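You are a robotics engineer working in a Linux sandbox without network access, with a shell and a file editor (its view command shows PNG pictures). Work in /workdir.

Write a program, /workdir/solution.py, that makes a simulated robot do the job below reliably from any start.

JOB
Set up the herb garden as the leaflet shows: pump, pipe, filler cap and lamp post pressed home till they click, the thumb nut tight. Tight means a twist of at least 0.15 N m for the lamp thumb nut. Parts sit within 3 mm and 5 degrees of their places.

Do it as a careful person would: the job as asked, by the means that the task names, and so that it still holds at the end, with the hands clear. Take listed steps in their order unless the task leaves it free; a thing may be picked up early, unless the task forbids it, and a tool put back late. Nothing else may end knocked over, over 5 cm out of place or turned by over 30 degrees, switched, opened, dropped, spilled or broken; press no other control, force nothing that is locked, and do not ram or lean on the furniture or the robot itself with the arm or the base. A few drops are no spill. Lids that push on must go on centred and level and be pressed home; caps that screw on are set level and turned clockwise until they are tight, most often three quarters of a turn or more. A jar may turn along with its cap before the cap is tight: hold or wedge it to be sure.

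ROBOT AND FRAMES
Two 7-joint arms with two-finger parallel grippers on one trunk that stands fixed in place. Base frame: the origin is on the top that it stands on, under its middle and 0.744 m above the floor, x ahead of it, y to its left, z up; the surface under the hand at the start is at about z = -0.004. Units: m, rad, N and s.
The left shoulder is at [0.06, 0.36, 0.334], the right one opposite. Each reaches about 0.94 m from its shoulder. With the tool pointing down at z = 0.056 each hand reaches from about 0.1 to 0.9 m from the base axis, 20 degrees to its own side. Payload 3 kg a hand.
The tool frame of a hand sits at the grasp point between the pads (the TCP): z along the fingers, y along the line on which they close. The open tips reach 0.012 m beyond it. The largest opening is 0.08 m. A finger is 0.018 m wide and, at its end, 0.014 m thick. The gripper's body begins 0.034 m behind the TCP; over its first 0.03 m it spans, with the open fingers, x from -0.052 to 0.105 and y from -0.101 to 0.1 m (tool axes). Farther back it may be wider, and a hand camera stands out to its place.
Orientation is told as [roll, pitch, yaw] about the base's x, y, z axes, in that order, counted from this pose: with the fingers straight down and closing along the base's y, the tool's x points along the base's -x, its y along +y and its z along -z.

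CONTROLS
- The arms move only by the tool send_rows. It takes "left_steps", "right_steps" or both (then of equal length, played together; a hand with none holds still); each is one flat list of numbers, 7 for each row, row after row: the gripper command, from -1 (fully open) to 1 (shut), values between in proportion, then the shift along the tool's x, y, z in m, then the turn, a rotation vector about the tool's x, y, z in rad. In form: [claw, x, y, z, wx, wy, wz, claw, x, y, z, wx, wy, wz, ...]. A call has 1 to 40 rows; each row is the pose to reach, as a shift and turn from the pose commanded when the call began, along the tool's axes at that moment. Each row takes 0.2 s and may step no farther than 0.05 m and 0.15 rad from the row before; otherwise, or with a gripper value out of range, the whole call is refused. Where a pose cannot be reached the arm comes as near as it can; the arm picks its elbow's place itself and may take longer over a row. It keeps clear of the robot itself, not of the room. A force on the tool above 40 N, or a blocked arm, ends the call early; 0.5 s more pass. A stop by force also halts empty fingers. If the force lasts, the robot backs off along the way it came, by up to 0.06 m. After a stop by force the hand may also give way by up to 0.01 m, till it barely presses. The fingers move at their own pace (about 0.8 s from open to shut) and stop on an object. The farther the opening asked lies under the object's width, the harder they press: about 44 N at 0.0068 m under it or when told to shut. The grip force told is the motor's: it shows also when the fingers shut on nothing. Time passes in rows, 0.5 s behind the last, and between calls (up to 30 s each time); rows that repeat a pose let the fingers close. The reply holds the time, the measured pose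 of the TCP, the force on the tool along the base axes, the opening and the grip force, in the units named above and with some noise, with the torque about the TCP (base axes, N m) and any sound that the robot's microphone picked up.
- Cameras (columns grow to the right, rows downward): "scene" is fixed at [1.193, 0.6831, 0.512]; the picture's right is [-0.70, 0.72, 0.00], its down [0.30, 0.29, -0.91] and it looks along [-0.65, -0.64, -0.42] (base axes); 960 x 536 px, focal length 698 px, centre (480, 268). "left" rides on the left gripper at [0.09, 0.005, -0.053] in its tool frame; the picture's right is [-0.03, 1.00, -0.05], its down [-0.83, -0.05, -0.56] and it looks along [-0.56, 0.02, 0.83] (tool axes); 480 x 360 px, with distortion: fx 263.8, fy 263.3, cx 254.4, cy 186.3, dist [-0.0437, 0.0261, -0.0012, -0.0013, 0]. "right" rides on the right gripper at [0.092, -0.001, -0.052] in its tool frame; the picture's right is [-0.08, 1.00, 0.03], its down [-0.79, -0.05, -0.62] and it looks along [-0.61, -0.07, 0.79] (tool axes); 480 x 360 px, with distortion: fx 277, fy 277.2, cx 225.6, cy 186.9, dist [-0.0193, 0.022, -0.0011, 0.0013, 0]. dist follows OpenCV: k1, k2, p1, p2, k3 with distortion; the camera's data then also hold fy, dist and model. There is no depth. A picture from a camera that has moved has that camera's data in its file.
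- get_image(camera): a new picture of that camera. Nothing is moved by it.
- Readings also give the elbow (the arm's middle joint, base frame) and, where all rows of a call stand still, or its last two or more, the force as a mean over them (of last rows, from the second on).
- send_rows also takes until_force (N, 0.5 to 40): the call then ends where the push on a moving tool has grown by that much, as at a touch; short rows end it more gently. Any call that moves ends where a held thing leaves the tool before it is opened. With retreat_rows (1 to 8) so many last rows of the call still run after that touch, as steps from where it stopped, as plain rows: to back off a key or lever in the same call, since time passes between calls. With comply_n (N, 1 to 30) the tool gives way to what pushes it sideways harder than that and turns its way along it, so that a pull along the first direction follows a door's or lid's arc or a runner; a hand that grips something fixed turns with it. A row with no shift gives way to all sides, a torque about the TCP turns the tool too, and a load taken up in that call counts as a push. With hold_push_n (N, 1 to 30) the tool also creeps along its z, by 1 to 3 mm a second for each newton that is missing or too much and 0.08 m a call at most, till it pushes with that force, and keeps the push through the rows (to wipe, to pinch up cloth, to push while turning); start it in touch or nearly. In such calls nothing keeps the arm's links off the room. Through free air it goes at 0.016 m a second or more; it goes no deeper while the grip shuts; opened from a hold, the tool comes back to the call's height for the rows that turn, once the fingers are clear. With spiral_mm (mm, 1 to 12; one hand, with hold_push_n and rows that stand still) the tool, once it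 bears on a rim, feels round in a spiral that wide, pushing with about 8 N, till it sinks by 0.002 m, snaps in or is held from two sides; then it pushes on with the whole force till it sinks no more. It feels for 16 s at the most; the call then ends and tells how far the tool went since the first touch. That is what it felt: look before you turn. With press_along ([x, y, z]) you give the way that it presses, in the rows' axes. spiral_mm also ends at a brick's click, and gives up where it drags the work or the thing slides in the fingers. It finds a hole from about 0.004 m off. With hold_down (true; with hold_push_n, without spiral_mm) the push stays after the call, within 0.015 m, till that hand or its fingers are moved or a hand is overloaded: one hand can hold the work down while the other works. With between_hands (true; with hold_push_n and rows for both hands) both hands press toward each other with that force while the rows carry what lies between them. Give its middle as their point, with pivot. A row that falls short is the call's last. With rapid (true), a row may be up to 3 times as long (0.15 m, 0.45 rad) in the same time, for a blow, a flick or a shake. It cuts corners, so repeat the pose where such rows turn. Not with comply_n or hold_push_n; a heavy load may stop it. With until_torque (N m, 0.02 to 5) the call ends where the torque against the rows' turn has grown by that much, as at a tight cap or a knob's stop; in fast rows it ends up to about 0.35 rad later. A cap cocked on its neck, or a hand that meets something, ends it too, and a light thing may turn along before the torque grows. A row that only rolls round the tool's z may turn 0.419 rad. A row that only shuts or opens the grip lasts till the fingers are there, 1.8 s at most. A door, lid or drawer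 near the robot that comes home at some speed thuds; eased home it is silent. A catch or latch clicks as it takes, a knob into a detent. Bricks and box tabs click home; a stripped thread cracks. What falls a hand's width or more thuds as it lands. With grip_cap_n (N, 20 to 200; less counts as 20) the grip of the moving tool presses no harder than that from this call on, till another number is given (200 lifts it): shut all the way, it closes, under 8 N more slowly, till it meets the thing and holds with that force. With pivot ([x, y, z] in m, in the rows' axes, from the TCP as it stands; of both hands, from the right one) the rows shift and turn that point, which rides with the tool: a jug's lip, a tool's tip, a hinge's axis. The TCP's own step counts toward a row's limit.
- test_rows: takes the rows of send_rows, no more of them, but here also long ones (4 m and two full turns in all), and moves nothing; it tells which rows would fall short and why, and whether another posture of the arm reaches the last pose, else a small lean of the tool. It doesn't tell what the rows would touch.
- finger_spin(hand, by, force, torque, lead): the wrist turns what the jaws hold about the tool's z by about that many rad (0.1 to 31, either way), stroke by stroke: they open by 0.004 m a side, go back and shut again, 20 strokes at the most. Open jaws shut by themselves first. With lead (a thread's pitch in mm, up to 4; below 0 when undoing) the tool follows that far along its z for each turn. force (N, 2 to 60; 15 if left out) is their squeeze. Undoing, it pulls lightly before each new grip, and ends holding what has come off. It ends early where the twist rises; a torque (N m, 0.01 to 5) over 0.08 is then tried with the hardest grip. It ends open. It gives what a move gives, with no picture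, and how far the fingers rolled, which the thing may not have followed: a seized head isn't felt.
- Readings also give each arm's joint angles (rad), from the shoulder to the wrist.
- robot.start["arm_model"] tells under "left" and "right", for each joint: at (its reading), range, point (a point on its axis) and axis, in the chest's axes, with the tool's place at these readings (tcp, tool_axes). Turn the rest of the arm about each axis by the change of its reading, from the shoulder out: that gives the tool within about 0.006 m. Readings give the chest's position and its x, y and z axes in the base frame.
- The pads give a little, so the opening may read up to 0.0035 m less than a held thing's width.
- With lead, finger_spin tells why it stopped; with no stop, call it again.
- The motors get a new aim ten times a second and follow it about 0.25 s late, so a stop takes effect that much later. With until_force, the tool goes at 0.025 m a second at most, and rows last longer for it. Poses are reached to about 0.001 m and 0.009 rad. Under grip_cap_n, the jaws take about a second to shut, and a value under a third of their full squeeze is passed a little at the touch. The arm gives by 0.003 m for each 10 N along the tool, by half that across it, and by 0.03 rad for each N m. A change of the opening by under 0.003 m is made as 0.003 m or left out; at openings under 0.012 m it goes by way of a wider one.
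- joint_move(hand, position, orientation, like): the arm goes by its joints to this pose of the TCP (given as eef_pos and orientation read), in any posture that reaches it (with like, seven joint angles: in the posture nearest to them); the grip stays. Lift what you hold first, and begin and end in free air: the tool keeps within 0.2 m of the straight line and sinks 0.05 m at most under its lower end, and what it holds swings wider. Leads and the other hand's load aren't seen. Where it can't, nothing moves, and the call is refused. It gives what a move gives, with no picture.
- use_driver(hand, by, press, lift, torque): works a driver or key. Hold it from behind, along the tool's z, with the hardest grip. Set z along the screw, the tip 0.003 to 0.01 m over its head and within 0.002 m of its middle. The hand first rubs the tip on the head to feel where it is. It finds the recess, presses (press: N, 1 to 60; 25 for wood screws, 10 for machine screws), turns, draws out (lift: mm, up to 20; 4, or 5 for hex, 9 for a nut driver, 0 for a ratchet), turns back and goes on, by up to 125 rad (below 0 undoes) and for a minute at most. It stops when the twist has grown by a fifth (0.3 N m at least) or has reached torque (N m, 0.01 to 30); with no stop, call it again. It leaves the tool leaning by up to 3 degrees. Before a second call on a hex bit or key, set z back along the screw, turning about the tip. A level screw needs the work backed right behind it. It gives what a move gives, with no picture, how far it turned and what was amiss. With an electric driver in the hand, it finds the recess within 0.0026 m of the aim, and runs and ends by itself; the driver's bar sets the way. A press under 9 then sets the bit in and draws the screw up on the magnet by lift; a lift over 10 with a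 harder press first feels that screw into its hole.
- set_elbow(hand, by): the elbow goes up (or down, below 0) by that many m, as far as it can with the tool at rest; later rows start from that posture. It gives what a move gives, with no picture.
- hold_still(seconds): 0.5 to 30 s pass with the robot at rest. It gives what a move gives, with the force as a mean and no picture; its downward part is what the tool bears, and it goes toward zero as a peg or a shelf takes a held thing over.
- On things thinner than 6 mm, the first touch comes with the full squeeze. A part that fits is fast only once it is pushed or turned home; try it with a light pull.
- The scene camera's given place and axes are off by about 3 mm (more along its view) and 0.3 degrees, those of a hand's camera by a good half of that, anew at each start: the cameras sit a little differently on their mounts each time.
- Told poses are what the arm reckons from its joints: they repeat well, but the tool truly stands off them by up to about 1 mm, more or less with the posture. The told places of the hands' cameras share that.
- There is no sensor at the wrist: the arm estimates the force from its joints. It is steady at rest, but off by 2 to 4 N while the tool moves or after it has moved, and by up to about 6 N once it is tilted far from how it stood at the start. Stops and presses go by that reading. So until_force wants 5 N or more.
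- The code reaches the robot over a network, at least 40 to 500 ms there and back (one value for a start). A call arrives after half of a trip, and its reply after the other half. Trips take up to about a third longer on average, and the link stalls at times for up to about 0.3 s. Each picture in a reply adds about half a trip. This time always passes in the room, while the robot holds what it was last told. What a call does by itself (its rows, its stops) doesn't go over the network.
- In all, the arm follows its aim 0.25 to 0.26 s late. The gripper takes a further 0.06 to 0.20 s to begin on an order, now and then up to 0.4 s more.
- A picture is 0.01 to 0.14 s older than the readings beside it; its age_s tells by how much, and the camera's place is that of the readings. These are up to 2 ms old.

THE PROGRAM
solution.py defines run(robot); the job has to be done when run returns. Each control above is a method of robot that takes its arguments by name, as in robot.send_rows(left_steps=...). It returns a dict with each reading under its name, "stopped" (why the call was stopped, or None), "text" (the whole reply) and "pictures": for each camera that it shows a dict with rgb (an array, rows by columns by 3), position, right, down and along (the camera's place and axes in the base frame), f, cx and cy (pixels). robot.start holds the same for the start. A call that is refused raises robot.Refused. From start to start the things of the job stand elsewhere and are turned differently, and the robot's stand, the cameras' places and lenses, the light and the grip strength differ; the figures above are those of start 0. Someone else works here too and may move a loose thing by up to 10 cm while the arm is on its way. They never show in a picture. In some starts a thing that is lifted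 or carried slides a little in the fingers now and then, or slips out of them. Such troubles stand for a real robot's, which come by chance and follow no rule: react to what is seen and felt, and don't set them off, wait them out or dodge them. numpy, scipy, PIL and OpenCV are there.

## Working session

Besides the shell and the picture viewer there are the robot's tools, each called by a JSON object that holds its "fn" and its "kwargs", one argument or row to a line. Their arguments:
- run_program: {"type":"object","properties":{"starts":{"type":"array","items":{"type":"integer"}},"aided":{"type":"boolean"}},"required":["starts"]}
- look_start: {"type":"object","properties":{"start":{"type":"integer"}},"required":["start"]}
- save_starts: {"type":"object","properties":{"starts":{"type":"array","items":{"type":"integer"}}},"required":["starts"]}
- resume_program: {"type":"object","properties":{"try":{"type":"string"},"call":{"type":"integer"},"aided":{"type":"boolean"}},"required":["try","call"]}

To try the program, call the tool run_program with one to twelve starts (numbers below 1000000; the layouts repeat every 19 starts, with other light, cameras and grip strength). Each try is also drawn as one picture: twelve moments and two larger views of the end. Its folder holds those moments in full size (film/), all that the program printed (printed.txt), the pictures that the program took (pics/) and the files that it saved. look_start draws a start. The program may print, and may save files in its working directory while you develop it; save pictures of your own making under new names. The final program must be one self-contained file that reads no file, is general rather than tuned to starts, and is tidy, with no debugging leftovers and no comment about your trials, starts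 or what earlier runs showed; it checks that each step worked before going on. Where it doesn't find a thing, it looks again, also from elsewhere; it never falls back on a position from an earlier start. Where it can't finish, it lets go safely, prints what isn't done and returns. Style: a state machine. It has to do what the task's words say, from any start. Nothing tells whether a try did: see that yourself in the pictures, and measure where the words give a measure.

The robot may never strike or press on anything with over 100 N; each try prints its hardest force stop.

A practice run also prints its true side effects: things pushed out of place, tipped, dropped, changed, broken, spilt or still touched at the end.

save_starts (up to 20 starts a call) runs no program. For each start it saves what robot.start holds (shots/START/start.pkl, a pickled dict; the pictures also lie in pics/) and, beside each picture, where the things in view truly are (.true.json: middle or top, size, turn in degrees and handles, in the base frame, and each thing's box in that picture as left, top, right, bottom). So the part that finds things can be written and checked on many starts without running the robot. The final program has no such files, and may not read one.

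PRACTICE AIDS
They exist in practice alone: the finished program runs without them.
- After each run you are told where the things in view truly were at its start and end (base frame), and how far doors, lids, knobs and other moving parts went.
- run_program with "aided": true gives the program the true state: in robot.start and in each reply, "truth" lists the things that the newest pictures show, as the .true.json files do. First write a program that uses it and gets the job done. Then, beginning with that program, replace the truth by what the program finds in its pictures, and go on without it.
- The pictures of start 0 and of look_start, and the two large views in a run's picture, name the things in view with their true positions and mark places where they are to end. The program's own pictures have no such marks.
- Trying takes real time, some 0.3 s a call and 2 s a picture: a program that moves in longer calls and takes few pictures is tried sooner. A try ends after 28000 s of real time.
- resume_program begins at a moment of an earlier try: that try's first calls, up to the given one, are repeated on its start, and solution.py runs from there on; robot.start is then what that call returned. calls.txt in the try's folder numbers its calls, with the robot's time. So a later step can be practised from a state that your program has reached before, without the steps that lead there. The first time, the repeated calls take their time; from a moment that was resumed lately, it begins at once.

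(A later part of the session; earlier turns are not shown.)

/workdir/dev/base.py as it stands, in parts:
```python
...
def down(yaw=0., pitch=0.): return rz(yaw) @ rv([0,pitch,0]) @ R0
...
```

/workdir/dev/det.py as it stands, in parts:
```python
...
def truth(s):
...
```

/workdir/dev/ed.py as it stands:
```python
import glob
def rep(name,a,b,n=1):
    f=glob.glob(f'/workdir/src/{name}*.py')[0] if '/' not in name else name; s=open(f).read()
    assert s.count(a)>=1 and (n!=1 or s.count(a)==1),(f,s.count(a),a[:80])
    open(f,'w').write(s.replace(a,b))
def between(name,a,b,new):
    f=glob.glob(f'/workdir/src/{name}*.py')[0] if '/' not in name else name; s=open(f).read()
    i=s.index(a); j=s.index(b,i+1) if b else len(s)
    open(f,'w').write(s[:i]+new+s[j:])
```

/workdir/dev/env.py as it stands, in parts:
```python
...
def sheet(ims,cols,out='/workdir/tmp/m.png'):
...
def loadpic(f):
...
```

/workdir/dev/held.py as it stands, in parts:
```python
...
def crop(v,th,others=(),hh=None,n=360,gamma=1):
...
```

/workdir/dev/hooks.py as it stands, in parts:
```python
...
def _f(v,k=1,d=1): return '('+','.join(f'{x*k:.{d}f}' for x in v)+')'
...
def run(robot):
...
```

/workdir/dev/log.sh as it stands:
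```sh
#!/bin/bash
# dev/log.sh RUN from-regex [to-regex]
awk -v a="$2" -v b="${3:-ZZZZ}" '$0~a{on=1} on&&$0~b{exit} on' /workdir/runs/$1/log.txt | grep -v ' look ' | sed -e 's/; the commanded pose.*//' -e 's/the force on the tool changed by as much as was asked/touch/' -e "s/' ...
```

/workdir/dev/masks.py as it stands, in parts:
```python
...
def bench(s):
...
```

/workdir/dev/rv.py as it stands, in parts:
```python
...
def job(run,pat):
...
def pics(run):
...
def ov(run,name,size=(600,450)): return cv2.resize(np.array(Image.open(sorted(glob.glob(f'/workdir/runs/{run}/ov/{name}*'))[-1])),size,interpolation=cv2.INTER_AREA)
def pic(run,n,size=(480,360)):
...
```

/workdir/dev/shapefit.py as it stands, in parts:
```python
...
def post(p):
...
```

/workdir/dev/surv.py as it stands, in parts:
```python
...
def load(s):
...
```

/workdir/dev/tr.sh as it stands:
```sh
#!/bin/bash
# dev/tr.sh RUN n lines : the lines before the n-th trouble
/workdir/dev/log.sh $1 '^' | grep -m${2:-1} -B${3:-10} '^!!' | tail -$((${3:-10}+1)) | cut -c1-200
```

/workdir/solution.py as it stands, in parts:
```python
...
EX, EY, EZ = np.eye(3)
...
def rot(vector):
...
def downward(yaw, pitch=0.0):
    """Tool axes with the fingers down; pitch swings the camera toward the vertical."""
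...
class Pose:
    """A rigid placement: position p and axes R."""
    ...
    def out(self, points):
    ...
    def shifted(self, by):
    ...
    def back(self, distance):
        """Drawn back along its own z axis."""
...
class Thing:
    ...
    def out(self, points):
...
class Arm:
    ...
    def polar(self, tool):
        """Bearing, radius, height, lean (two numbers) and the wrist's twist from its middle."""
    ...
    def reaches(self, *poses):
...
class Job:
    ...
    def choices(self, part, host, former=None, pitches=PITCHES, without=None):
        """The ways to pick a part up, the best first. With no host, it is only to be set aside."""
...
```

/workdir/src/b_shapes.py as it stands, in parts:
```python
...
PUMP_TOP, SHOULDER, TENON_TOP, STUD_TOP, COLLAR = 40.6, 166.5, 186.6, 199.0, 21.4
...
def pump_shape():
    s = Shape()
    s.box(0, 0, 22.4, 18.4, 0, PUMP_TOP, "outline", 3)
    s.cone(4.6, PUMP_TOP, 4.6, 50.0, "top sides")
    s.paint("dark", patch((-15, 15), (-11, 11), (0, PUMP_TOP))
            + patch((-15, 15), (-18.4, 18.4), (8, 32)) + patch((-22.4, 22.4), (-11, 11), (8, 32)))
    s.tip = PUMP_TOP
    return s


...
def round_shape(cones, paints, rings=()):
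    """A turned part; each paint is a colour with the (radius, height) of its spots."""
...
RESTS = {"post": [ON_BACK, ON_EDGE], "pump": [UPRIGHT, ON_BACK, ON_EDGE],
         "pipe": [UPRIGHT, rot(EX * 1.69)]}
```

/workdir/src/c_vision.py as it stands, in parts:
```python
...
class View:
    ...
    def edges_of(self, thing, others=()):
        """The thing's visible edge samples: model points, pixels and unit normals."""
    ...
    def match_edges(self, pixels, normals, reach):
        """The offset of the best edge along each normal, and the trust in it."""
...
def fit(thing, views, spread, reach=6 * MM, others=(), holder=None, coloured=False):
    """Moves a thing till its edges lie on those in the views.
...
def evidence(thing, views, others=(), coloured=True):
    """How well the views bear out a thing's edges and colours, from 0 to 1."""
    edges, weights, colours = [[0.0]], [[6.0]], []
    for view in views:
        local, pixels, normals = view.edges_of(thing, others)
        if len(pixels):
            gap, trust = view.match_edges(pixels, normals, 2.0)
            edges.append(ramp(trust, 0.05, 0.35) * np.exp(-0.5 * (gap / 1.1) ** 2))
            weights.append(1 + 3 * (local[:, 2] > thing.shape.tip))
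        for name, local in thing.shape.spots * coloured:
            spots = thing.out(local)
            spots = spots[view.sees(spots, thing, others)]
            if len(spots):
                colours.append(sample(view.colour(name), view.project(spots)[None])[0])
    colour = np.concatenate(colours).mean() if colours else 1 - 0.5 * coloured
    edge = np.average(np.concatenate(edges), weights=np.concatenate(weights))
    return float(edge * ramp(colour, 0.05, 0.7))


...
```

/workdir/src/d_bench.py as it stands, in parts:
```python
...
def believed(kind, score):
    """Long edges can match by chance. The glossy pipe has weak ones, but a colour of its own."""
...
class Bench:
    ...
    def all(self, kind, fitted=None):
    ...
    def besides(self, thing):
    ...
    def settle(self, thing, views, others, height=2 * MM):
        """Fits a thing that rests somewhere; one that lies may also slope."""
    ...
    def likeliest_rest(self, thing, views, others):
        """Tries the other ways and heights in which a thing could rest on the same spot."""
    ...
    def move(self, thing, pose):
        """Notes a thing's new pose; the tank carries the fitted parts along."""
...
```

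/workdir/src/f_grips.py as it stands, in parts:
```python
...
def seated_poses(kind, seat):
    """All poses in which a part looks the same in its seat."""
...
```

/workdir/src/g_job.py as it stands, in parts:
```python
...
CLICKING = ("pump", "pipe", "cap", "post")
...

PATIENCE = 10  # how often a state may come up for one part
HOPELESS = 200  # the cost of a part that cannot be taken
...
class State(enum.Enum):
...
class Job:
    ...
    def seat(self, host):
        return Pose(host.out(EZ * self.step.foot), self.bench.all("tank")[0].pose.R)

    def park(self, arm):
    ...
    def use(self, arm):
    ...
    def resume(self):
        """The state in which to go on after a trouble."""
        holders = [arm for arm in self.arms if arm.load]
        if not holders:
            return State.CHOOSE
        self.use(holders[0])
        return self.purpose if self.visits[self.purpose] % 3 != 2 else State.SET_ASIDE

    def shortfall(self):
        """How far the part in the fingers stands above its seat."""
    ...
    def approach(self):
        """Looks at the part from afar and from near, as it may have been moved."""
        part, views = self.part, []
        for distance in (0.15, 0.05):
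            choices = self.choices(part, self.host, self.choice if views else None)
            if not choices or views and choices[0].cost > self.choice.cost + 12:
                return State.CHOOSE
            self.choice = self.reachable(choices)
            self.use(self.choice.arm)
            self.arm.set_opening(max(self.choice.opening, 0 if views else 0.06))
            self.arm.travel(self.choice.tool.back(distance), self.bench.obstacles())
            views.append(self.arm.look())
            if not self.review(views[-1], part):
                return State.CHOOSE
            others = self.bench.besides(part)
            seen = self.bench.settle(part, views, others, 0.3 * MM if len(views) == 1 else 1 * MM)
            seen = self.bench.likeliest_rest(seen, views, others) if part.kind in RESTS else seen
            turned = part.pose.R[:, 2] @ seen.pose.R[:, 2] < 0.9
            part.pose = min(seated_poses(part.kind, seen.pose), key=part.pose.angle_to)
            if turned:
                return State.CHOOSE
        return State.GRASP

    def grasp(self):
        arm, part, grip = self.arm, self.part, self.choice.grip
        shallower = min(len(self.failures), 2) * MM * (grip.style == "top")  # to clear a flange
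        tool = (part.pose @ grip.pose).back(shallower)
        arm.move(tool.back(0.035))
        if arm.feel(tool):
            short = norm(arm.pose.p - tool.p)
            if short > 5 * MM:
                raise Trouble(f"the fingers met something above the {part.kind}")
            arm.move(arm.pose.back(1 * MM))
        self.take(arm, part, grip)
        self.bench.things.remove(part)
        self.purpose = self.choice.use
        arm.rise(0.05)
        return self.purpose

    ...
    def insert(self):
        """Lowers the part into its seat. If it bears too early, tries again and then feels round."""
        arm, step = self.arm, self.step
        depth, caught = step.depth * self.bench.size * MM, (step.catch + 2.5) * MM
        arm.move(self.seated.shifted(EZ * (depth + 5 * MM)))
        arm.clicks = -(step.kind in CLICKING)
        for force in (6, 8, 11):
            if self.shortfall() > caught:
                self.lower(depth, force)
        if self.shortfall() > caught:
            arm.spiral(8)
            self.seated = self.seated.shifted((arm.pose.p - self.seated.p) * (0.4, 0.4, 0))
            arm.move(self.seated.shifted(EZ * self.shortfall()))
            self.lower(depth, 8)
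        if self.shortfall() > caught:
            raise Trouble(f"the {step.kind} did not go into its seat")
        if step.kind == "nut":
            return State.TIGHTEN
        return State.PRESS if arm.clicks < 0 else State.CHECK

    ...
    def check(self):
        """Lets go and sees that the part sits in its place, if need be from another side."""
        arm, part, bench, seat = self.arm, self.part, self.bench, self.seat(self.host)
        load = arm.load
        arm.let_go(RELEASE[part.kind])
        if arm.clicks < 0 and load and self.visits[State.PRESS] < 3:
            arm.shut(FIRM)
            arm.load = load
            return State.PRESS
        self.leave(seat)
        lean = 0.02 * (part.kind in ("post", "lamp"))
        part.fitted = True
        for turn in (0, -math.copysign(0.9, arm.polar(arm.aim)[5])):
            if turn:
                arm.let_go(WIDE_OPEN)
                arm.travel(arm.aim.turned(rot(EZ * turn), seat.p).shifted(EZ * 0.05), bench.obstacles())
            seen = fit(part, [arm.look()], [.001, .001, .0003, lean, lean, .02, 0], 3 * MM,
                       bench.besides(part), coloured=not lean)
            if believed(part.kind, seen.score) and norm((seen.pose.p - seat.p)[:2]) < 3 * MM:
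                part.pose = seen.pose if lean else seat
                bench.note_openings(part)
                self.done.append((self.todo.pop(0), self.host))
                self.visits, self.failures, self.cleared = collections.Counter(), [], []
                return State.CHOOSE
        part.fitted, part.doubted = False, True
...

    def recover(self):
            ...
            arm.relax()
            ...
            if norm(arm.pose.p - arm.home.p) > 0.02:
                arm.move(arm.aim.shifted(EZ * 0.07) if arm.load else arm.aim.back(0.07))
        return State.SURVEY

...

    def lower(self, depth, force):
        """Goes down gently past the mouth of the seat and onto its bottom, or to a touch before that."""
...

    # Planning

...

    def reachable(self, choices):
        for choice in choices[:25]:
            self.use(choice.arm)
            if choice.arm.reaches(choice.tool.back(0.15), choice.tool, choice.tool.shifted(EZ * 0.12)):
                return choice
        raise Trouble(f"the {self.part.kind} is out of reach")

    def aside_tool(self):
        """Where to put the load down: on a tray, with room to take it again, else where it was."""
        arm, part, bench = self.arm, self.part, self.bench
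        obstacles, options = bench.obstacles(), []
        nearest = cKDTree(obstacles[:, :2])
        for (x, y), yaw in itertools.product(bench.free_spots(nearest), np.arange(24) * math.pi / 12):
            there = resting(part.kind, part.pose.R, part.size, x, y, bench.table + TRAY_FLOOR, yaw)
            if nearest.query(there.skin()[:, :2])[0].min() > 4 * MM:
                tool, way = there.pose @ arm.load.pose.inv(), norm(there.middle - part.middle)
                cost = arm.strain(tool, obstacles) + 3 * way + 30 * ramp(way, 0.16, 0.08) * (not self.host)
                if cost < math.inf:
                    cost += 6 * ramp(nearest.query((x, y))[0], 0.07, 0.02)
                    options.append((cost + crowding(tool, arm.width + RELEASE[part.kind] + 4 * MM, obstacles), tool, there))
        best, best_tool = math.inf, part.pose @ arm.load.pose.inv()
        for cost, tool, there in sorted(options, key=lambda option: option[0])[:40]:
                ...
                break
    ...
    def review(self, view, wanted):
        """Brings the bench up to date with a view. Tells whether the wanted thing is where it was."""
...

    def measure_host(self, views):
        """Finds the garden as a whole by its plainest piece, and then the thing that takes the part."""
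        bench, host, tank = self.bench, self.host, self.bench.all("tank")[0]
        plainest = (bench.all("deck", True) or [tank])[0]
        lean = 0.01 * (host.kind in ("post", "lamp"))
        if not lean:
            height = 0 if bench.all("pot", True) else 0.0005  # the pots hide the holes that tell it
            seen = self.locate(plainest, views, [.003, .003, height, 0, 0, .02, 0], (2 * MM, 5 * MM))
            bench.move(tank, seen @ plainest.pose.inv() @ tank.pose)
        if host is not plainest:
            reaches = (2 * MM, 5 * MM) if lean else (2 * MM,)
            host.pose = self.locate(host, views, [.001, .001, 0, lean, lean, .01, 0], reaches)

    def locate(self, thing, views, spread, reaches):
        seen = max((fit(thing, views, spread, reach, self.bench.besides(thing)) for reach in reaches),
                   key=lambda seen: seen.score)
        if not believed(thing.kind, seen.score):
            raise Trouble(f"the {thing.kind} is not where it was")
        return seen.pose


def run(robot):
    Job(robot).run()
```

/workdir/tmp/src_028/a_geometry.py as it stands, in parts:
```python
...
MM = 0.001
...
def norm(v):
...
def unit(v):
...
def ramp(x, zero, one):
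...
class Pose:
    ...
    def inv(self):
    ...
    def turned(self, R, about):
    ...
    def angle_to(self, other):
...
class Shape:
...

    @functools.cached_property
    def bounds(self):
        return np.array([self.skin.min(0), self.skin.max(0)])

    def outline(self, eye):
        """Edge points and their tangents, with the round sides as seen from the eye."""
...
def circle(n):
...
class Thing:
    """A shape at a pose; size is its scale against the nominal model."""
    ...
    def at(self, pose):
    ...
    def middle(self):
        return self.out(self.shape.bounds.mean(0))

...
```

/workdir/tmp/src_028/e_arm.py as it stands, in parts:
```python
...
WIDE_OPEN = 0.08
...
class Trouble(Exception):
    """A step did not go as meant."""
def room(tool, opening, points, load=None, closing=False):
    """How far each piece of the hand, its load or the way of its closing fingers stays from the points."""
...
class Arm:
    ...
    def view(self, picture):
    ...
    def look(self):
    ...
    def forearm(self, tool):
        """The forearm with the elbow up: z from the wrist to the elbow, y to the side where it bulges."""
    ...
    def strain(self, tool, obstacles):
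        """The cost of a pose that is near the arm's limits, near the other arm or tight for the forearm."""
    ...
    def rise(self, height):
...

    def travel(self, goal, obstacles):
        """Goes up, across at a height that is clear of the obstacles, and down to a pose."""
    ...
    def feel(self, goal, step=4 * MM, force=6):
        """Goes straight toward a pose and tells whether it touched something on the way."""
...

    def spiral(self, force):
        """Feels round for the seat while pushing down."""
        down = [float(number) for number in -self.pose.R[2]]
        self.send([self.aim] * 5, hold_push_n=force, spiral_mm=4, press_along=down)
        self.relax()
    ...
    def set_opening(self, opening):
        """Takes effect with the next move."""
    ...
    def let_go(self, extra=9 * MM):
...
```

```bash
cd /workdir && dev/tr.sh 029_start42 1 4; dev/tr.sh 029_start42 2 7; dev/tr.sh 029_start42 3 5; dev/log.sh 029_start42 'SET_ASIDE post' | grep -v ' n[0-9]*  p' | head -12 | cut -c1-200;  echo; dev/tr.sh 029_start36 1 8
```

```text
GRASP pipe call 54 t108 wall201
    choice left cost22.4 set_aside w43.4 open57 gc3.0 tool(765.8,280.3,6.8) polar(-0.11,0.71,0.01,0.14,-0.02,0.67)
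  55 t109 L n3  p(764.4,275.6,40.8) F(0,0,0) w57.1 g0
  56 t112 L n9 {uf: 6} p(765.1,280.1,12.1) F(1,1,-0) w57.1 g0 >> stopped in row 9: touch
!! TROUBLE the fingers met something above the pipe
  484 t783 L n5  p(519.8,144.8,353.4) F(-1,-0,-2) w39.9 g0
  485 t786 L n12  p(439.3,580.2,310.0) F(-0,1,0) w39.9 g0.1
CARRY post call 485 t786 wall1229
  486 t790 R n13  p(337.3,-2.3,336.8) F(1,2,-0) w12.5 g43
    fit load post s0.69 d(0,0.2,0.3) a(0,0,0) -> p(336.9,-0.5,169.0) tilt0.6
    fit host deck s0.39 d(-1.7,-0.1,0) a(0,0,0.2) -> p(405.9,-23.1,60.0)
    fit host deck s0.39 d(-1.7,-0.1,0) a(0,0,0.2) -> p(405.9,-23.1,60.0)
!! TROUBLE the deck is not where it was
CARRY post call 515 t827 wall1285
  516 t833 R n22  p(337.8,-1.5,337.1) F(0,1,-2) w12.5 g42
    fit load post s0.74 d(0,-0.1,0.1) a(0,0,0) -> p(337.6,-0.5,169.0) tilt0.3
    fit host deck s0.41 d(-1.7,0.1,0) a(0,0,0.3) -> p(405.9,-22.9,60.0)
    fit host deck s0.43 d(0.3,1.0,0) a(0,0,0.2) -> p(407.9,-22.0,60.0)
!! TROUBLE the deck is not where it was
SET_ASIDE post call 544 t871 wall1343
  546 t879 R n17 {uf: 6} p(420.2,-324.1,169.4) F(1,2,1) w12.5 g42 >> stopped in row 15: touch
CHOOSE post call 548 t882 wall1358
APPROACH post call 548 t882 wall1358
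  550 t884 Rset_elbow n0 {by: 0.05232290716562704} p(419.7,-323.6,219.1) F(-0,2,-2) w18.5 g0.1
CHOOSE post call 552 t886 wall1363
!! TROUBLE there is no way to take the post

    fit settle post s0.72 d(-0.5,-0.1,-0.6) a(-2.2,0.8,0.1) -> p(422.0,181.2,12.1) tilt90.4
GRASP post call 418 t680 wall1086
    choice left cost8.1 hand_over w23.9 open38 gc6.5 tool(574.3,192.3,16.5) polar(-0.32,0.54,0.02,-0.23,0.46,1.16)
  419 t682 L n3  p(592.2,195.5,46.3) F(-2,3,2) w38.4 g0.1
  420 t685 L n9 {uf: 6} p(575.6,192.4,17.8) F(-2,3,4) w38.1 g0 >> stopped in row 9: touch
  421 t686 L n3  p(575.6,192.6,18.8) F(-3,2,2) w38.4 g0
  422 t687 L n2 {grip_cap_n: 200} p(575.6,192.6,18.8) F(-3,2,2) w23.6 g29
  423 t689 L n4  p(576.0,193.0,68.7) F(-4,3,1) w0.0 g22 >> stopped in row 4: the held thing left the tool
!! TROUBLE the post has slipped out
```

```bash
cd /workdir && dev/log.sh 029_start40 'CARRY nut' 'CHECK nut' | grep -v joint_move | cut -c1-200; cat > tmp/t.py <<'E'
from rv import *
S=(560,420)
r='029_start40'
T=dict(json.loads(l) for l in open(f'/workdir/runs/{r}/truth.jsonl')); last=None
for n in sorted(T):
    t=[(x['centre'],x['yaw']) for x in T[n] if x['name']=='herb garden tank']
    if t and t!=last: print(n,t); last=t
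sheet([ov(r,'0523_nut',S),ov('029_start42','0487_deck',S),ov('029_start36','0418_post',S),pic('029_start36',453,S)],2)
E
dev/py tmp/t.py
```

```text
CARRY nut call 504 t789 wall1234
  505 t793 L n18  p(429.5,-114.8,342.4) F(1,2,0) w25.8 g39
    fit load nut s0.40 d(0,0,0.1) a(0,0,0) -> p(430.0,-114.6,326.0) tilt0.1
    fit host lamp s0.83 d(0.1,0.8,0) a(0.2,1.5,0.2) -> p(429.8,-114.2,195.3) tilt3.1
    fit host lamp s0.83 d(0.1,0.8,0) a(0.2,1.5,0.2) -> p(429.8,-114.2,195.3) tilt3.1
  507 t795 L n5  p(430.7,-114.3,257.0) F(2,2,2) w25.8 g39
    fit load nut s0.43 d(0,0,0.1) a(0,0,0) -> p(430.8,-114.5,240.6) tilt0.2
    fit host lamp s0.81 d(0.1,-0.1,0) a(-0.1,0.1,0) -> p(429.9,-114.3,195.3) tilt3.2
    fit host lamp s0.81 d(0.1,-0.1,0) a(-0.1,0.1,0) -> p(429.9,-114.3,195.3) tilt3.2
INSERT nut call 508 t795 wall1244
    seated(430.9,-114.1,230.4) polar(-0.91,0.60,0.23,0.00,-0.00,0.33) seat(431.0,-114.4,214.4)
  509 t796 L n3  p(430.2,-114.0,247.0) F(2,-0,3) w25.8 g39
  510 t799 L n8 {uf: 6} p(430.7,-114.3,242.5) F(2,1,3) w25.8 g39 >> stopped in row 7: touch
  511 t800 L n5 {uf: 8} p(430.8,-114.2,242.5) F(2,1,3) w25.8 g39 >> stopped in row 5: touch
  512 t802 L n5 {uf: 11} p(430.9,-114.1,242.3) F(1,1,3) w25.8 g40 >> stopped in row 5: touch
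  513 t813 L n5 {hold_push_n: 8, spiral_mm: 4} p(423.6,-110.8,237.3) F(4,-1,1) w25.5 g39 >> went: [-0.0072, 0.0036, -0.0047] stopped in row 5: it sank and bears again, or is held from two sides
  515 t815 L n3  p(425.5,-111.2,238.2) F(-5,7,4) w25.5 g39
  516 t817 L n3 {uf: 8} p(424.8,-111.4,237.5) F(-2,1,1) w25.8 g39 >> stopped in row 3: touch
TIGHTEN nut call 516 t817 wall1333
  517 t882 Lfinger_spin n0 {by: 25, torque: 0.25, lead: 1.25} p(424.3,-113.1,234.4) F(2,0,1) w40.6 g0.1 >> fingers rolled: 18.675 strokes: 7
  519 t949 Lfinger_spin n0 {by: np.float64(23.8744010357508), torque: 0.25, lead: 1.25} p(424.4,-113.1,230.7) F(2,1,1) w39.8 g0 >> fingers rolled: 13.596 strokes: 7 stopped: the twist at the wrist ros
3 [([0.491, -0.118, 0.032], 88.0)]
45 [([0.491, -0.118, 0.032], 87.0)]
523 [([0.485, -0.119, 0.032], 84.0)]
```

View /workdir/tmp/m.png

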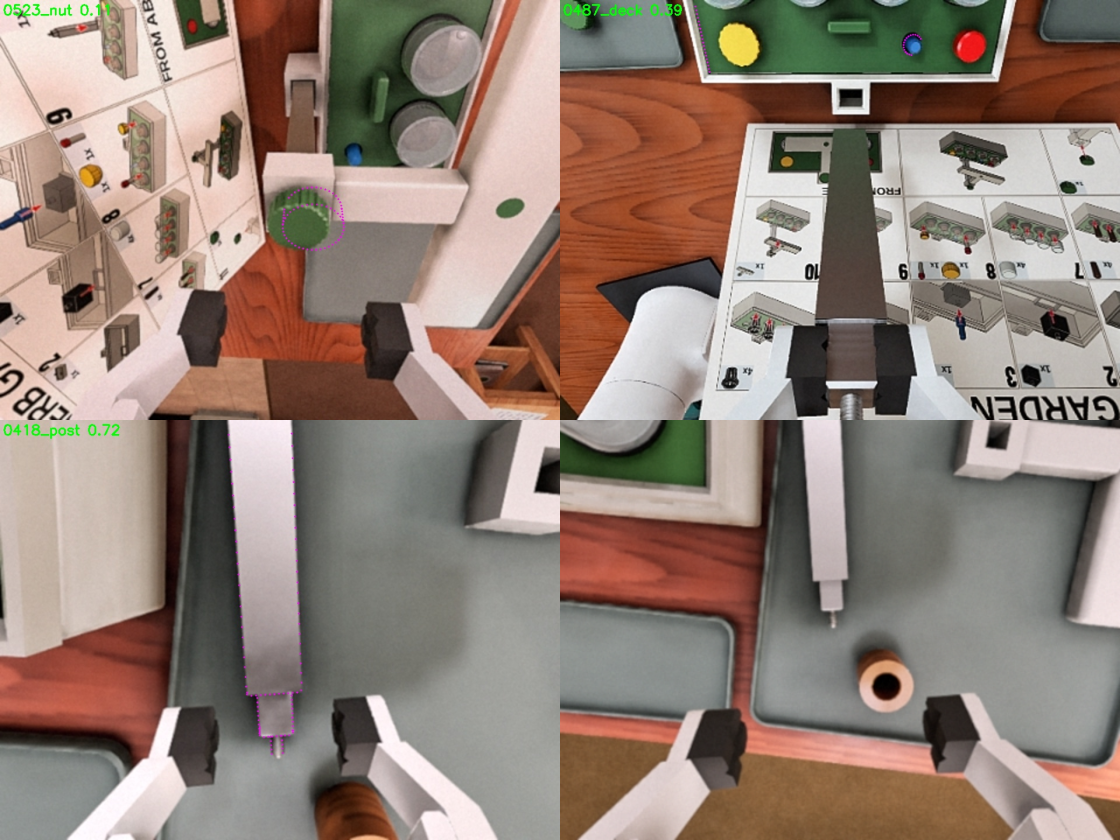

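```bash
cd /workdir
ls runs/029_start35/st | grep -A2 -B1 036; cat > dev/exp.sh <<'E'
#!/bin/bash
# dev/exp.sh state.pkl script.py : solution = dev build whose job runs script's exp(job)
cd /workdir; echo "{\"resume\":\"$1\"}" > dev/cfg.json
(cat src/*.py; sed 's/^    job.run()/    exp(job)/' dev/hooks.py; cat $2) > solution.py
E
chmod +x dev/exp.sh; cat > tmp/e.py <<'E'
def exp(j):
    ch=j.choices(j.part,j.host); out=[]
    for c in ch:
        if c.arm.side=='left': continue
        ok=c.arm.reaches(c.tool.back(.15),c.tool,c.tool.shifted(EZ*.12))
        if ok: out.append(f'{ch.index(c)}:{c.cost:.0f}{_f(c.arm.polar(c.tool)[3:],1,1)}')
    print(len(ch),sum(c.arm.side=='left' for c in ch),*out[:30])
    arm=j.arms[1]; R=[]
    for b in (-.3,.3,.8):
      for r in (.17,.2,.23,.26,.29):
        for z in (.02,):
          for pitch in (0,.25,-.25,.5,-.5):
            for k in range(8):
                t=Pose(arm.shoulder*(1,1,0)+rot(EZ*b)@(r,0,z),downward(b+k*math.pi/4,pitch))
                if abs(arm.polar(t)[5])<2.8: R.append((b,r,z,pitch,k,arm.reaches(t.back(.15),t,t.shifted(EZ*.12))))
    _json.dump(R,open('reach.json','w'))
E
dev/exp.sh $(ls /workdir/runs/029_start35/st/036*approach*) tmp/e.py; cat dev/cfg.json
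```

```text
0358_check_dome.pkl
0361_approach_dome.pkl
0361_choose_dome.pkl
0387_recover_dome.pkl
0391_survey_dome.pkl
{"resume":"/workdir/runs/029_start35/st/0361_approach_dome.pkl"}
```

{"fn": "resume_program", "kwargs": {
  "try": "029_start35",
  "call": 362
}}

```text
start 35: the program ran to its end; ended at 661 s after 563 calls; force stops 0; side effects: none; picture: runs/030_start35/film.png
truly, at the start (base frame, m): herb garden tank middle [0.411, -0.02, 0.03], turned 74.0 degrees; planting deck middle [0.425, -0.405, 0.009], turned -12.0 degrees; net pot middle [0.554, -0.163, 0.02], turned -177.0 degrees; seed plug middle [0.588, -0.278, 0.024]; sprouting dome middle [0.597, -0.334, 0.013], turned 143.0 degrees; net pot middle [0.449, -0.3, 0.019], turned 121.0 degrees; seed plug middle [0.525, -0.261, 0.024]; sprouting dome middle [0.618, -0.055, 0.014], turned -51.0 degrees; net pot middle [0.611, 0.328, 0.019], turned -171.0 degrees; seed plug middle [0.428, -0.242, 0.024]; sprouting dome middle [0.584, -0.101, 0.014], turned 149.0 degrees; net pot middle [0.635, 0.001, 0.02], turned -153.0 degrees; seed plug middle [0.303, -0.221, 0.02]; sprouting dome middle [0.275, -0.297, 0.01], turned -15.0 degrees; water gauge middle [0.747, 0.184, 0.027], turned 133.0 degrees; grow lamp middle [0.539, 0.231, 0.006], turned -110.0 degrees
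truly, at the end (base frame, m): herb garden tank middle [0.41, -0.02, 0.03], turned 74.0 degrees; planting deck middle [0.425, -0.025, 0.073], turned 74.0 degrees; net pot middle [0.437, -0.059, 0.052], turned -103.0 degrees; seed plug middle [0.421, -0.118, 0.06]; sprouting dome middle [0.421, -0.118, 0.086], turned 178.0 degrees; net pot middle [0.421, -0.118, 0.052], turned 91.0 degrees; seed plug middle [0.437, -0.059, 0.06]; sprouting dome middle [0.471, 0.056, 0.086], turned -52.0 degrees; net pot middle [0.472, 0.056, 0.052], turned 173.0 degrees; seed plug middle [0.456, -0.002, 0.06]; sprouting dome middle [0.456, -0.002, 0.086], turned 133.0 degrees; net pot middle [0.456, -0.002, 0.052], turned 145.0 degrees; seed plug middle [0.472, 0.055, 0.061]; sprouting dome middle [0.275, -0.297, 0.01], turned -15.0 degrees; water gauge middle [0.747, 0.184, 0.027], turned 133.0 degrees; grow lamp middle [0.539, 0.231, 0.006], turned -110.0 degrees
43 5 29:19(0.0,0.5,-0.8) 30:19(0.1,0.5,-1.1) 31:19(0.3,0.4,-1.3) 32:19(0.4,0.3,-1.6) 33:19(0.4,0.2,-1.9) 34:20(-0.1,0.5,-0.5)
```

```bash
cd /workdir && ls runs/030_start35 && cat > tmp/t.py <<'E'
from rv import *
R=json.load(open('/workdir/runs/030_start35/reach.json')); j=job('029_start35','0361_app'); arm=j.arms[1]
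for b in (-.3,.3,.8):
    for r in (.17,.2,.23,.26,.29):
        print(b,r,' '.join(''.join({True:'o',False:'x',None:'.'}[next((q[5] for q in R if q[0]==b and q[1]==r and q[3]==p and q[4]==k),None)] for k in range(8)) for p in (0,.25,-.25,.5,-.5)))
A=[]
for b,r,z,p,k,ok in R:
    t=Pose(arm.shoulder*(1,1,0)+rot(EZ*b)@(r,0,z),downward(b+k*math.pi/4,p)); w=arm.forearm(t).p-arm.shoulder
    A.append((w[:2]@(math.cos(b),math.sin(b)),norm(w[:2]),norm(w),norm((t.back(.21).p-arm.shoulder)[:2]),ok))
A=np.array(A)
for lo in np.arange(.06,.42,.02):
    m=(A[:,3]>=lo)&(A[:,3]<lo+.02); print(f'{lo:.2f}:{m.sum()}:{A[m,4].mean() if m.any() else 0:.2f}',end=' ')
E
dev/py tmp/t.py
```

```text
calls.txt
film
film.png
log.txt
ov
printed.txt
reach.json
solution.py
st
-0.3 0.17 xxxxx.xx xxxxx.xx xxxxx.xx oxxxx.xx xxxxx.xx
-0.3 0.2 xxxxx.xx xxxxx.xx xxxxx.xx ooxxx.xo xxxxx.xx
-0.3 0.23 xxxxx.xx xxxxx.xx xxxxx.xx ooxxx.xo xxxxo.xx
-0.3 0.26 xxxxx.xx ooxxx.xo xxxxx.xx oooxx.xo xxxoo.xx
-0.3 0.29 xxxxx.xx ooxxx.oo xxxoo.xx oooxx.oo xxxoo.xx
0.3 0.17 xxxxx.xx xxxxx.xx xxxxx.xx oxxxx.xx xxxxx.xx
0.3 0.2 xxxxx.xx xxxxx.xx xxxxx.xx ooxxx.xo xxxxx.xx
0.3 0.23 xxxxx.xx oxxxx.xx xxxxx.xx ooxxx.xo xxxxo.xx
0.3 0.26 xxxxx.xx ooxxx.xo xxxxx.xx oooxx.xo xxxoo.xx
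0.3 0.29 xxxxx.xx oooxx.oo xxooo.xx oooxx.oo xxxoo.xx
0.8 0.17 xxxxx.xx xxxxx.xx xxxxx.xx oxxxx.xx xxxxx.xx
0.8 0.2 xxxxx.xx xxxxx.xx xxxxx.xx ooxxx.xo xxxxo.xx
0.8 0.23 xxxxx.xx oxxxx.xx xxxxx.xx ooxxx.xo xxxoo.xx
0.8 0.26 xxxxx.xx ooxxx.xo xxxoo.xx oooxx.xo xxxoo.xx
0.8 0.29 xxxxx.xx oooxx.oo xxooo.xx oooxx.oo xxooo.xx
0.06:6:0.00 0.08:6:0.00 0.10:6:0.00 0.12:24:0.00 0.14:21:0.00 0.16:57:0.00 0.18:27:0.00 0.20:57:0.00 0.22:84:0.00 0.24:57:0.00 0.26:60:0.10 0.28:57:0.39 0.30:33:0.67 0.32:24:1.00 0.34:6:1.00 0.36:15:1.00 0.38:6:1.00 0.40:0:0.00 
```

```bash
cd /workdir && cat > tmp/t.py <<'E'
from held import *
ims=[]
for r in ('029_start40','029_start36','029_start50','027_start38'):
    P=pics(r); f=os.path.basename(sorted(glob.glob(f'/workdir/runs/{r}/st/*insert_nut*'))[0]); n=int(f[:4]); j=job(r,f)
    lamp=j.bench.all('lamp')[0]; post=j.bench.all('post')[0]
    s=round_shape([(2.5,-1,2.5,11,"top sides")],[]); st=Thing('stud',Pose(lamp.out(EZ*COLLAR)),lamp.size,s)
    j2=job(r,os.path.basename(sorted(glob.glob(f'/workdir/runs/{r}/st/*check_nut*'))[0]))
    print(r,'post top - seat',(post.out(EZ*STUD_TOP)-st.pose.p)@lamp.pose.R*1e3,'tilts',post.pose.tilt*57.3,lamp.pose.tilt*57.3,'end-seated',(j2.arm.pose.p-j.seated.p)@lamp.pose.R*1e3)
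    for k in (n-2,n):
        v=j.arm.view(loadpic(P[k][1])); ims.append(crop(v,st,hh=40 if k<n else 80))
sheet(ims,4)
E
dev/py tmp/t.py
```

```text
029_start40 post top - seat [-0.68  1.92 10.26] tilts 0.1766714728670827 3.1915860585603575 end-seated [ 0.69  6.58 -0.11]
029_start36 post top - seat [ 0.09  0.92 11.52] tilts 0.1220004677832033 3.0300105769793633 end-seated [ 0.01  0.83 -0.07]
029_start50 post top - seat [ 0.94  0.33 11.05] tilts 0.47761265979104534 3.1742636630883907 end-seated [ 1.08  0.1  -0.26]
027_start38 post top - seat [ 0.24  1.8  11.57] tilts 0.26028157995568946 3.114963807946357 end-seated [0.65 1.04 0.32]
```

View /workdir/tmp/m.png

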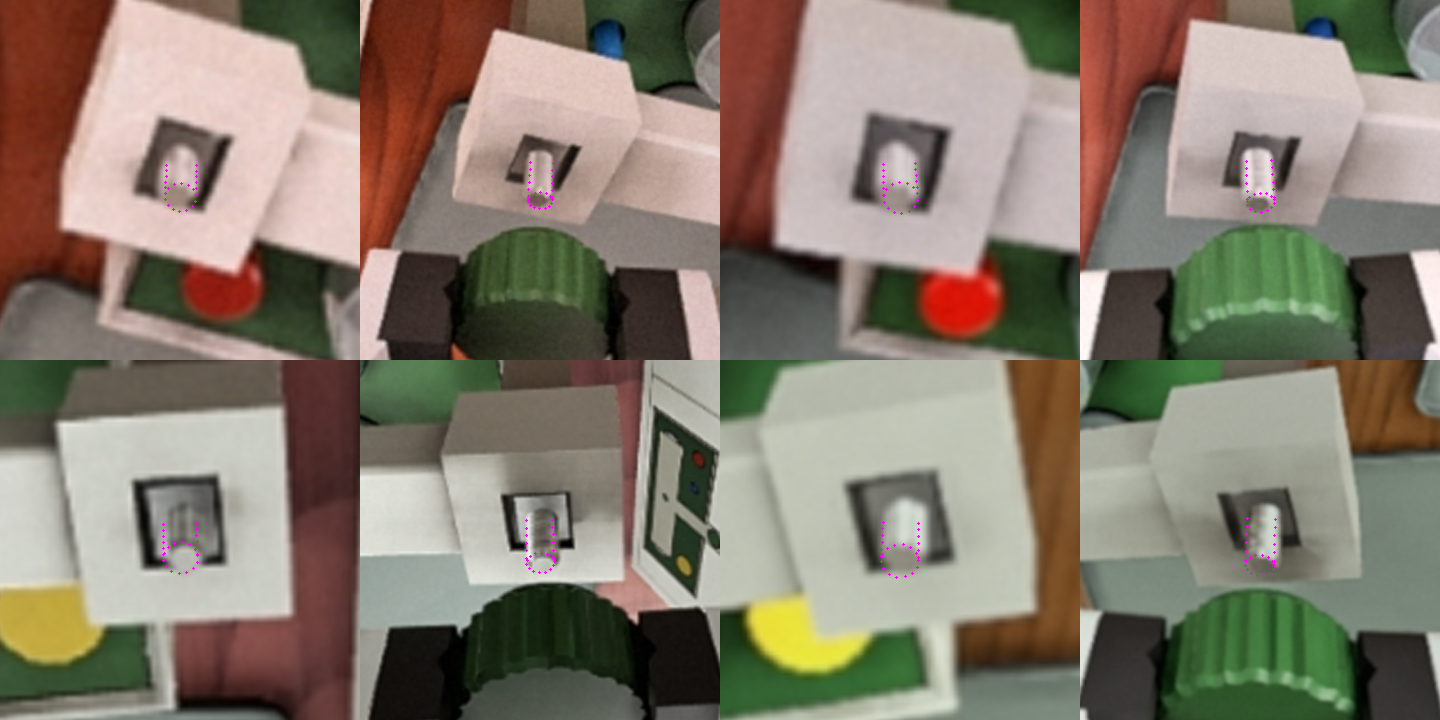

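```bash
cd /workdir && cat > tmp/p.py <<'E'
from ed import *
rep('a','''    def outline(self, eye):''','''    @functools.cached_property
    def middle(self):
        return self.bounds.mean(0)

    def outline(self, eye):''')
rep('a','return self.out(self.shape.bounds.mean(0))','return self.out(self.shape.middle)')
rep('b','    s.tip = PUMP_TOP\n','    s.tip, s.middle = PUMP_TOP, EZ * PUMP_TOP / 2\n')
between('c','    edges, weights, colours = ','        for name, local in thing.shape.spots','''    body, tip, colours = [np.zeros(6)], [np.full(4, 0.35)], []
    for view in views:
        local, pixels, normals = view.edges_of(thing, others)
        if len(pixels):
            gap, trust = view.match_edges(pixels, normals, 2.0)
            matches = ramp(trust, 0.05, 0.35) * np.exp(-0.5 * (gap / 1.1) ** 2)
            body.append(matches[local[:, 2] <= thing.shape.tip])
            tip.append(matches[local[:, 2] > thing.shape.tip])
''')
rep('c','''    edge = np.average(np.concatenate(edges), weights=np.concatenate(weights))
''','''    share = 0.35 * (thing.shape.tip < math.inf)
    edge = (1 - share) * np.concatenate(body).mean() + share * np.concatenate(tip).mean()
''')
rep('e','''    def travel(self, goal, obstacles):''','''    def draw_back(self):
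        """Leaves the work, toward the shoulder if the arm is too stretched for the straight way."""
        try:
            self.move(self.aim.shifted(EZ * 0.07) if self.load else self.aim.back(0.07))
        except Trouble:
            self.move(self.aim.shifted(0.04 * EZ + 0.04 * unit(self.shoulder - self.aim.p)))

    def travel(self, goal, obstacles):''')
rep('g','arm.move(arm.aim.shifted(EZ * 0.07) if arm.load else arm.aim.back(0.07))','arm.draw_back()')
between('g','        """Looks at the part from afar and from near','    def grasp','''        """Looks at the part from afar and from near, as it may have been moved."""
        part, bench, views = self.part, self.bench, []
        for distance in (0.15, 0.05):
            choices = self.choices(part, self.host, self.choice if views else None)
            if not choices or views and choices[0].cost > self.choice.cost + 12:
                return State.CHOOSE
            self.choice = self.reachable(choices)
            unsure = part.kind in RESTS and not views  # how it lies is told best from above
            self.arm.set_opening(max(self.choice.opening, 0 if views else 0.06))
            self.arm.travel(self.lookout(part.middle) if unsure else self.choice.tool.back(distance),
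                            bench.obstacles())
            views.append(self.arm.look())
            if not self.review(views[-1], part):
                return State.CHOOSE
            seen = bench.settle(part, views, bench.besides(part), 0.3 * MM if len(views) == 1 else 1 * MM)
            if unsure:
                seen = bench.likeliest_rest(seen, views, bench.besides(part))
            before, part.pose = part.pose, min(seated_poses(part.kind, seen.pose), key=part.pose.angle_to)
            if part.pose.angle_to(before) > 0.4:
                return State.CHOOSE
        return State.GRASP

''')
between('g','    def reachable(self','    def aside_tool','''    def reachable(self, choices):
        for choice in choices:
            self.use(choice.arm)
            if choice.arm.reaches(choice.tool.back(0.15), choice.tool, choice.tool.shifted(EZ * 0.12)):
                return choice
        raise Trouble(f"the {self.part.kind} is out of reach")

    def lookout(self, point):
        """A pose near the chosen grip from which the camera looks straight down on a point."""
        arm, obstacles, costs = self.arm, self.bench.obstacles(), {}
        for yaw, height in itertools.product(np.arange(12) * math.pi / 6, (0.21, 0.27, 0.4)):
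            axes = downward(yaw, 0.35)
            tool = Pose(point + EZ * height - axes @ arm.mount.p, axes)
            if room(tool, WIDE_OPEN, obstacles).min() > 0.02:
                costs[tool] = arm.strain(tool, obstacles) + 50 * height + tool.angle_to(self.choice.tool)
        for tool in sorted(costs, key=costs.get):
            if costs[tool] < math.inf and arm.reaches(tool):
                return tool
        return self.choice.tool.back(0.15)

''')
between('g','        """Lowers the part into its seat.','        if step.kind == "nut":','''        """Lowers the part into its seat. Where it bears too early, it is lifted and tried a little aside."""
        arm, step = self.arm, self.step
        arm.move(self.seated.shifted(EZ * (step.depth * self.bench.size + 5) * MM))
        arm.clicks = -(step.kind in CLICKING)
        for aside in PECKS:
            seated, height = self.seated.shifted(aside), self.shortfall() + 3 * MM
            if aside.any():
                arm.rise(3 * MM)
                arm.move(seated.shifted(EZ * height))
            if any(self.lower(seated, force) for force in (6, 8, 11)[:2 if aside.any() else 3]):
                break
        else:
            raise Trouble(f"the {step.kind} did not go into its seat")
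''')
between('g','    def lower(self','    # Planning','''    def lower(self, seated, force):
        """Goes down gently past the mouth of the seat and onto its bottom, and tells whether it got there."""
        step = self.step
        beyond = 1 if step.kind == "plug" else 5
        for height, pace in np.array([(step.depth * self.bench.size - 6, 1.5), (7, 3), (-beyond, 1.5)]) * MM:
            if self.shortfall() > height + 1 * MM and self.arm.feel(seated.shifted(EZ * height), pace, force):
                break
        return self.shortfall() < (step.catch + 2.5) * MM

''')
rep('g','PATIENCE = 10','''PECKS = np.vstack([np.zeros(3), 1.2 * circle(6), 2.4 * circle(9)]) * MM  # where a seat is felt for

PATIENCE = 10''')
between('g','        lean = 0.02 * (part.kind','                part.pose = seen.pose if lean','''        lean = 0.02 * (part.kind in ("post", "lamp"))
        part.fitted, aside = True, -math.copysign(0.9, arm.polar(arm.aim)[5])
        for turn, reach in ((0, 3 * MM), (aside, 4 * MM), (aside, 8 * MM)):
            if turn:
                arm.let_go(WIDE_OPEN)
                arm.travel(arm.aim.turned(rot(EZ * turn), seat.p).shifted(EZ * 0.05), bench.obstacles())
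            seen = fit(part.at(seat.shifted(drift)), [arm.look()], [reach / 3, reach / 3, .0003, lean, lean, .02, 0],
                       reach, bench.besides(part), coloured=not lean)
            if believed(part.kind, seen.score):
''')
rep('g','''        load = arm.load
        arm.let_go''','''        load, drift = arm.load, (arm.pose.p - self.seated.p) * (1, 1, 0)
        arm.let_go''')
rep('g','if need be from another side','if need be from other sides')
rep('g','''        return Pose(host.out(EZ * self.step.foot), self.bench.all("tank")[0].pose.R)
''','''        axis = EZ if host.kind == "lamp" else host.pose.R[:, 2]  # the loose lamp droops on its post
        return Pose(host.pose.p + axis * self.step.foot * host.size * MM, self.bench.all("tank")[0].pose.R)
''')
between('g','    def measure_host','def run(robot)','''    def measure_host(self, views):
        """Finds the garden as a whole, and then the very thing that takes the part."""
        bench, host, tank = self.bench, self.host, self.bench.all("tank")[0]
        lean = 0.01 * (host.kind in ("post", "lamp"))
        pieces = [] if lean else [tank] if host.kind == "socket" else [*bench.all("deck", True), tank]
        for piece in pieces:
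            height = 0 if bench.all("pot", True) else 0.0005  # the pots hide the holes that tell it
            seen = self.locate(piece, views, [.003, .003, height, 0, 0, .02, 0])
            if believed(piece.kind, seen.score):
                bench.move(tank, seen.pose @ piece.pose.inv() @ tank.pose)
                break
        seen = self.locate(host, views, [.001, .001, 0, lean, lean, .01, 0])
        if not believed(host.kind, seen.score):
            raise Trouble(f"the {host.kind} is not where it was")
        bench.move(host, seen.pose)

    def locate(self, thing, views, spread):
        near, far = (fit(thing, views, spread, reach, self.bench.besides(thing)) for reach in (2 * MM, 5 * MM))
        return far if far.score > near.score + 0.02 else near


''')
rep('g','''        return self.purpose if self.visits[self.purpose] % 3 != 2 else State.SET_ASIDE
''','''        would_topple = self.part.kind == "post" and self.purpose is State.CARRY
        return State.SET_ASIDE if self.visits[self.purpose] % 3 == 2 and not would_topple else self.purpose
''')
rep('e','''    def spiral(self, force):
        """Feels round for the seat while pushing down."""''','''    def bear_down(self, force):
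        """Keeps pushing down with a force, feeling round a little, till it sinks no more."""''')
rep('e','spiral_mm=4','spiral_mm=1')
rep('g','arm.spiral','arm.bear_down')
E
dev/py tmp/p.py; cat dev/det2.py | head -40; grep -h "spiral_mm" runs/02[5-9]_*/log.txt | grep "hold_push_n': 30" | cut -c1-220
```

```text
import sys; sys.path.insert(0,'/workdir/dev')
from det import *
for s in map(int,sys.argv[1:]):
    views,st,info=load(s); T=truth(s); t0=time.time(); B=Bench(); P=Plan(views,*WORK_AREA); B.measure(P); t1=time.time(); B.search(P); t2=time.time(); B.trace_trays(views); got=B.things
    tt=[t for t in T if 'tank' in t['name']][0]
    print(f'== {s} {t1-t0:.0f}+{t2-t1:.0f}+{time.time()-t2:.0f}s size {B.size:.3f}/{tt["size"][0]/.28:.3f} table {B.table:.4f}/{tt["foot_top_z"][0]}',end=' ')
    E=[]
    for t in T:
        k=NAMES.get(t['name']); c=[g for g in got if g.kind==k]
        if c: E.append(min((g.middle-t['centre'] for g in c),key=norm)*1e3)
    E=np.array(E); print('max',abs(E).max(0).round(1),dict(B.missing()),' '.join(f'{g.kind}:{g.score*100:.0f}/{g.pose.tilt:.2f}' for g in got if g.kind in RESTS or g.kind=='tank' or g.score<.55))
    pickle.dump([(g.kind,g.pose.p,g.pose.R,g.size,g.score) for g in got],open(f'/workdir/tmp/got{s}.pkl','wb'))
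    pickle.dump((B.size,B.table,B.rims,B.tray_spots),open(f'/workdir/tmp/bench{s}.pkl','wb'))
  78 t187 R n5 {'hold_push_n': 30, 'spiral_mm': 4} p(432.3,-63.3,81.0) F(-2,0,2) w10.8 g31 >> the right tool went since the first touch: [-0.0033, -0.002, -0.0015] heard: snap stopped in row 5 (right hand): it sank and b
```

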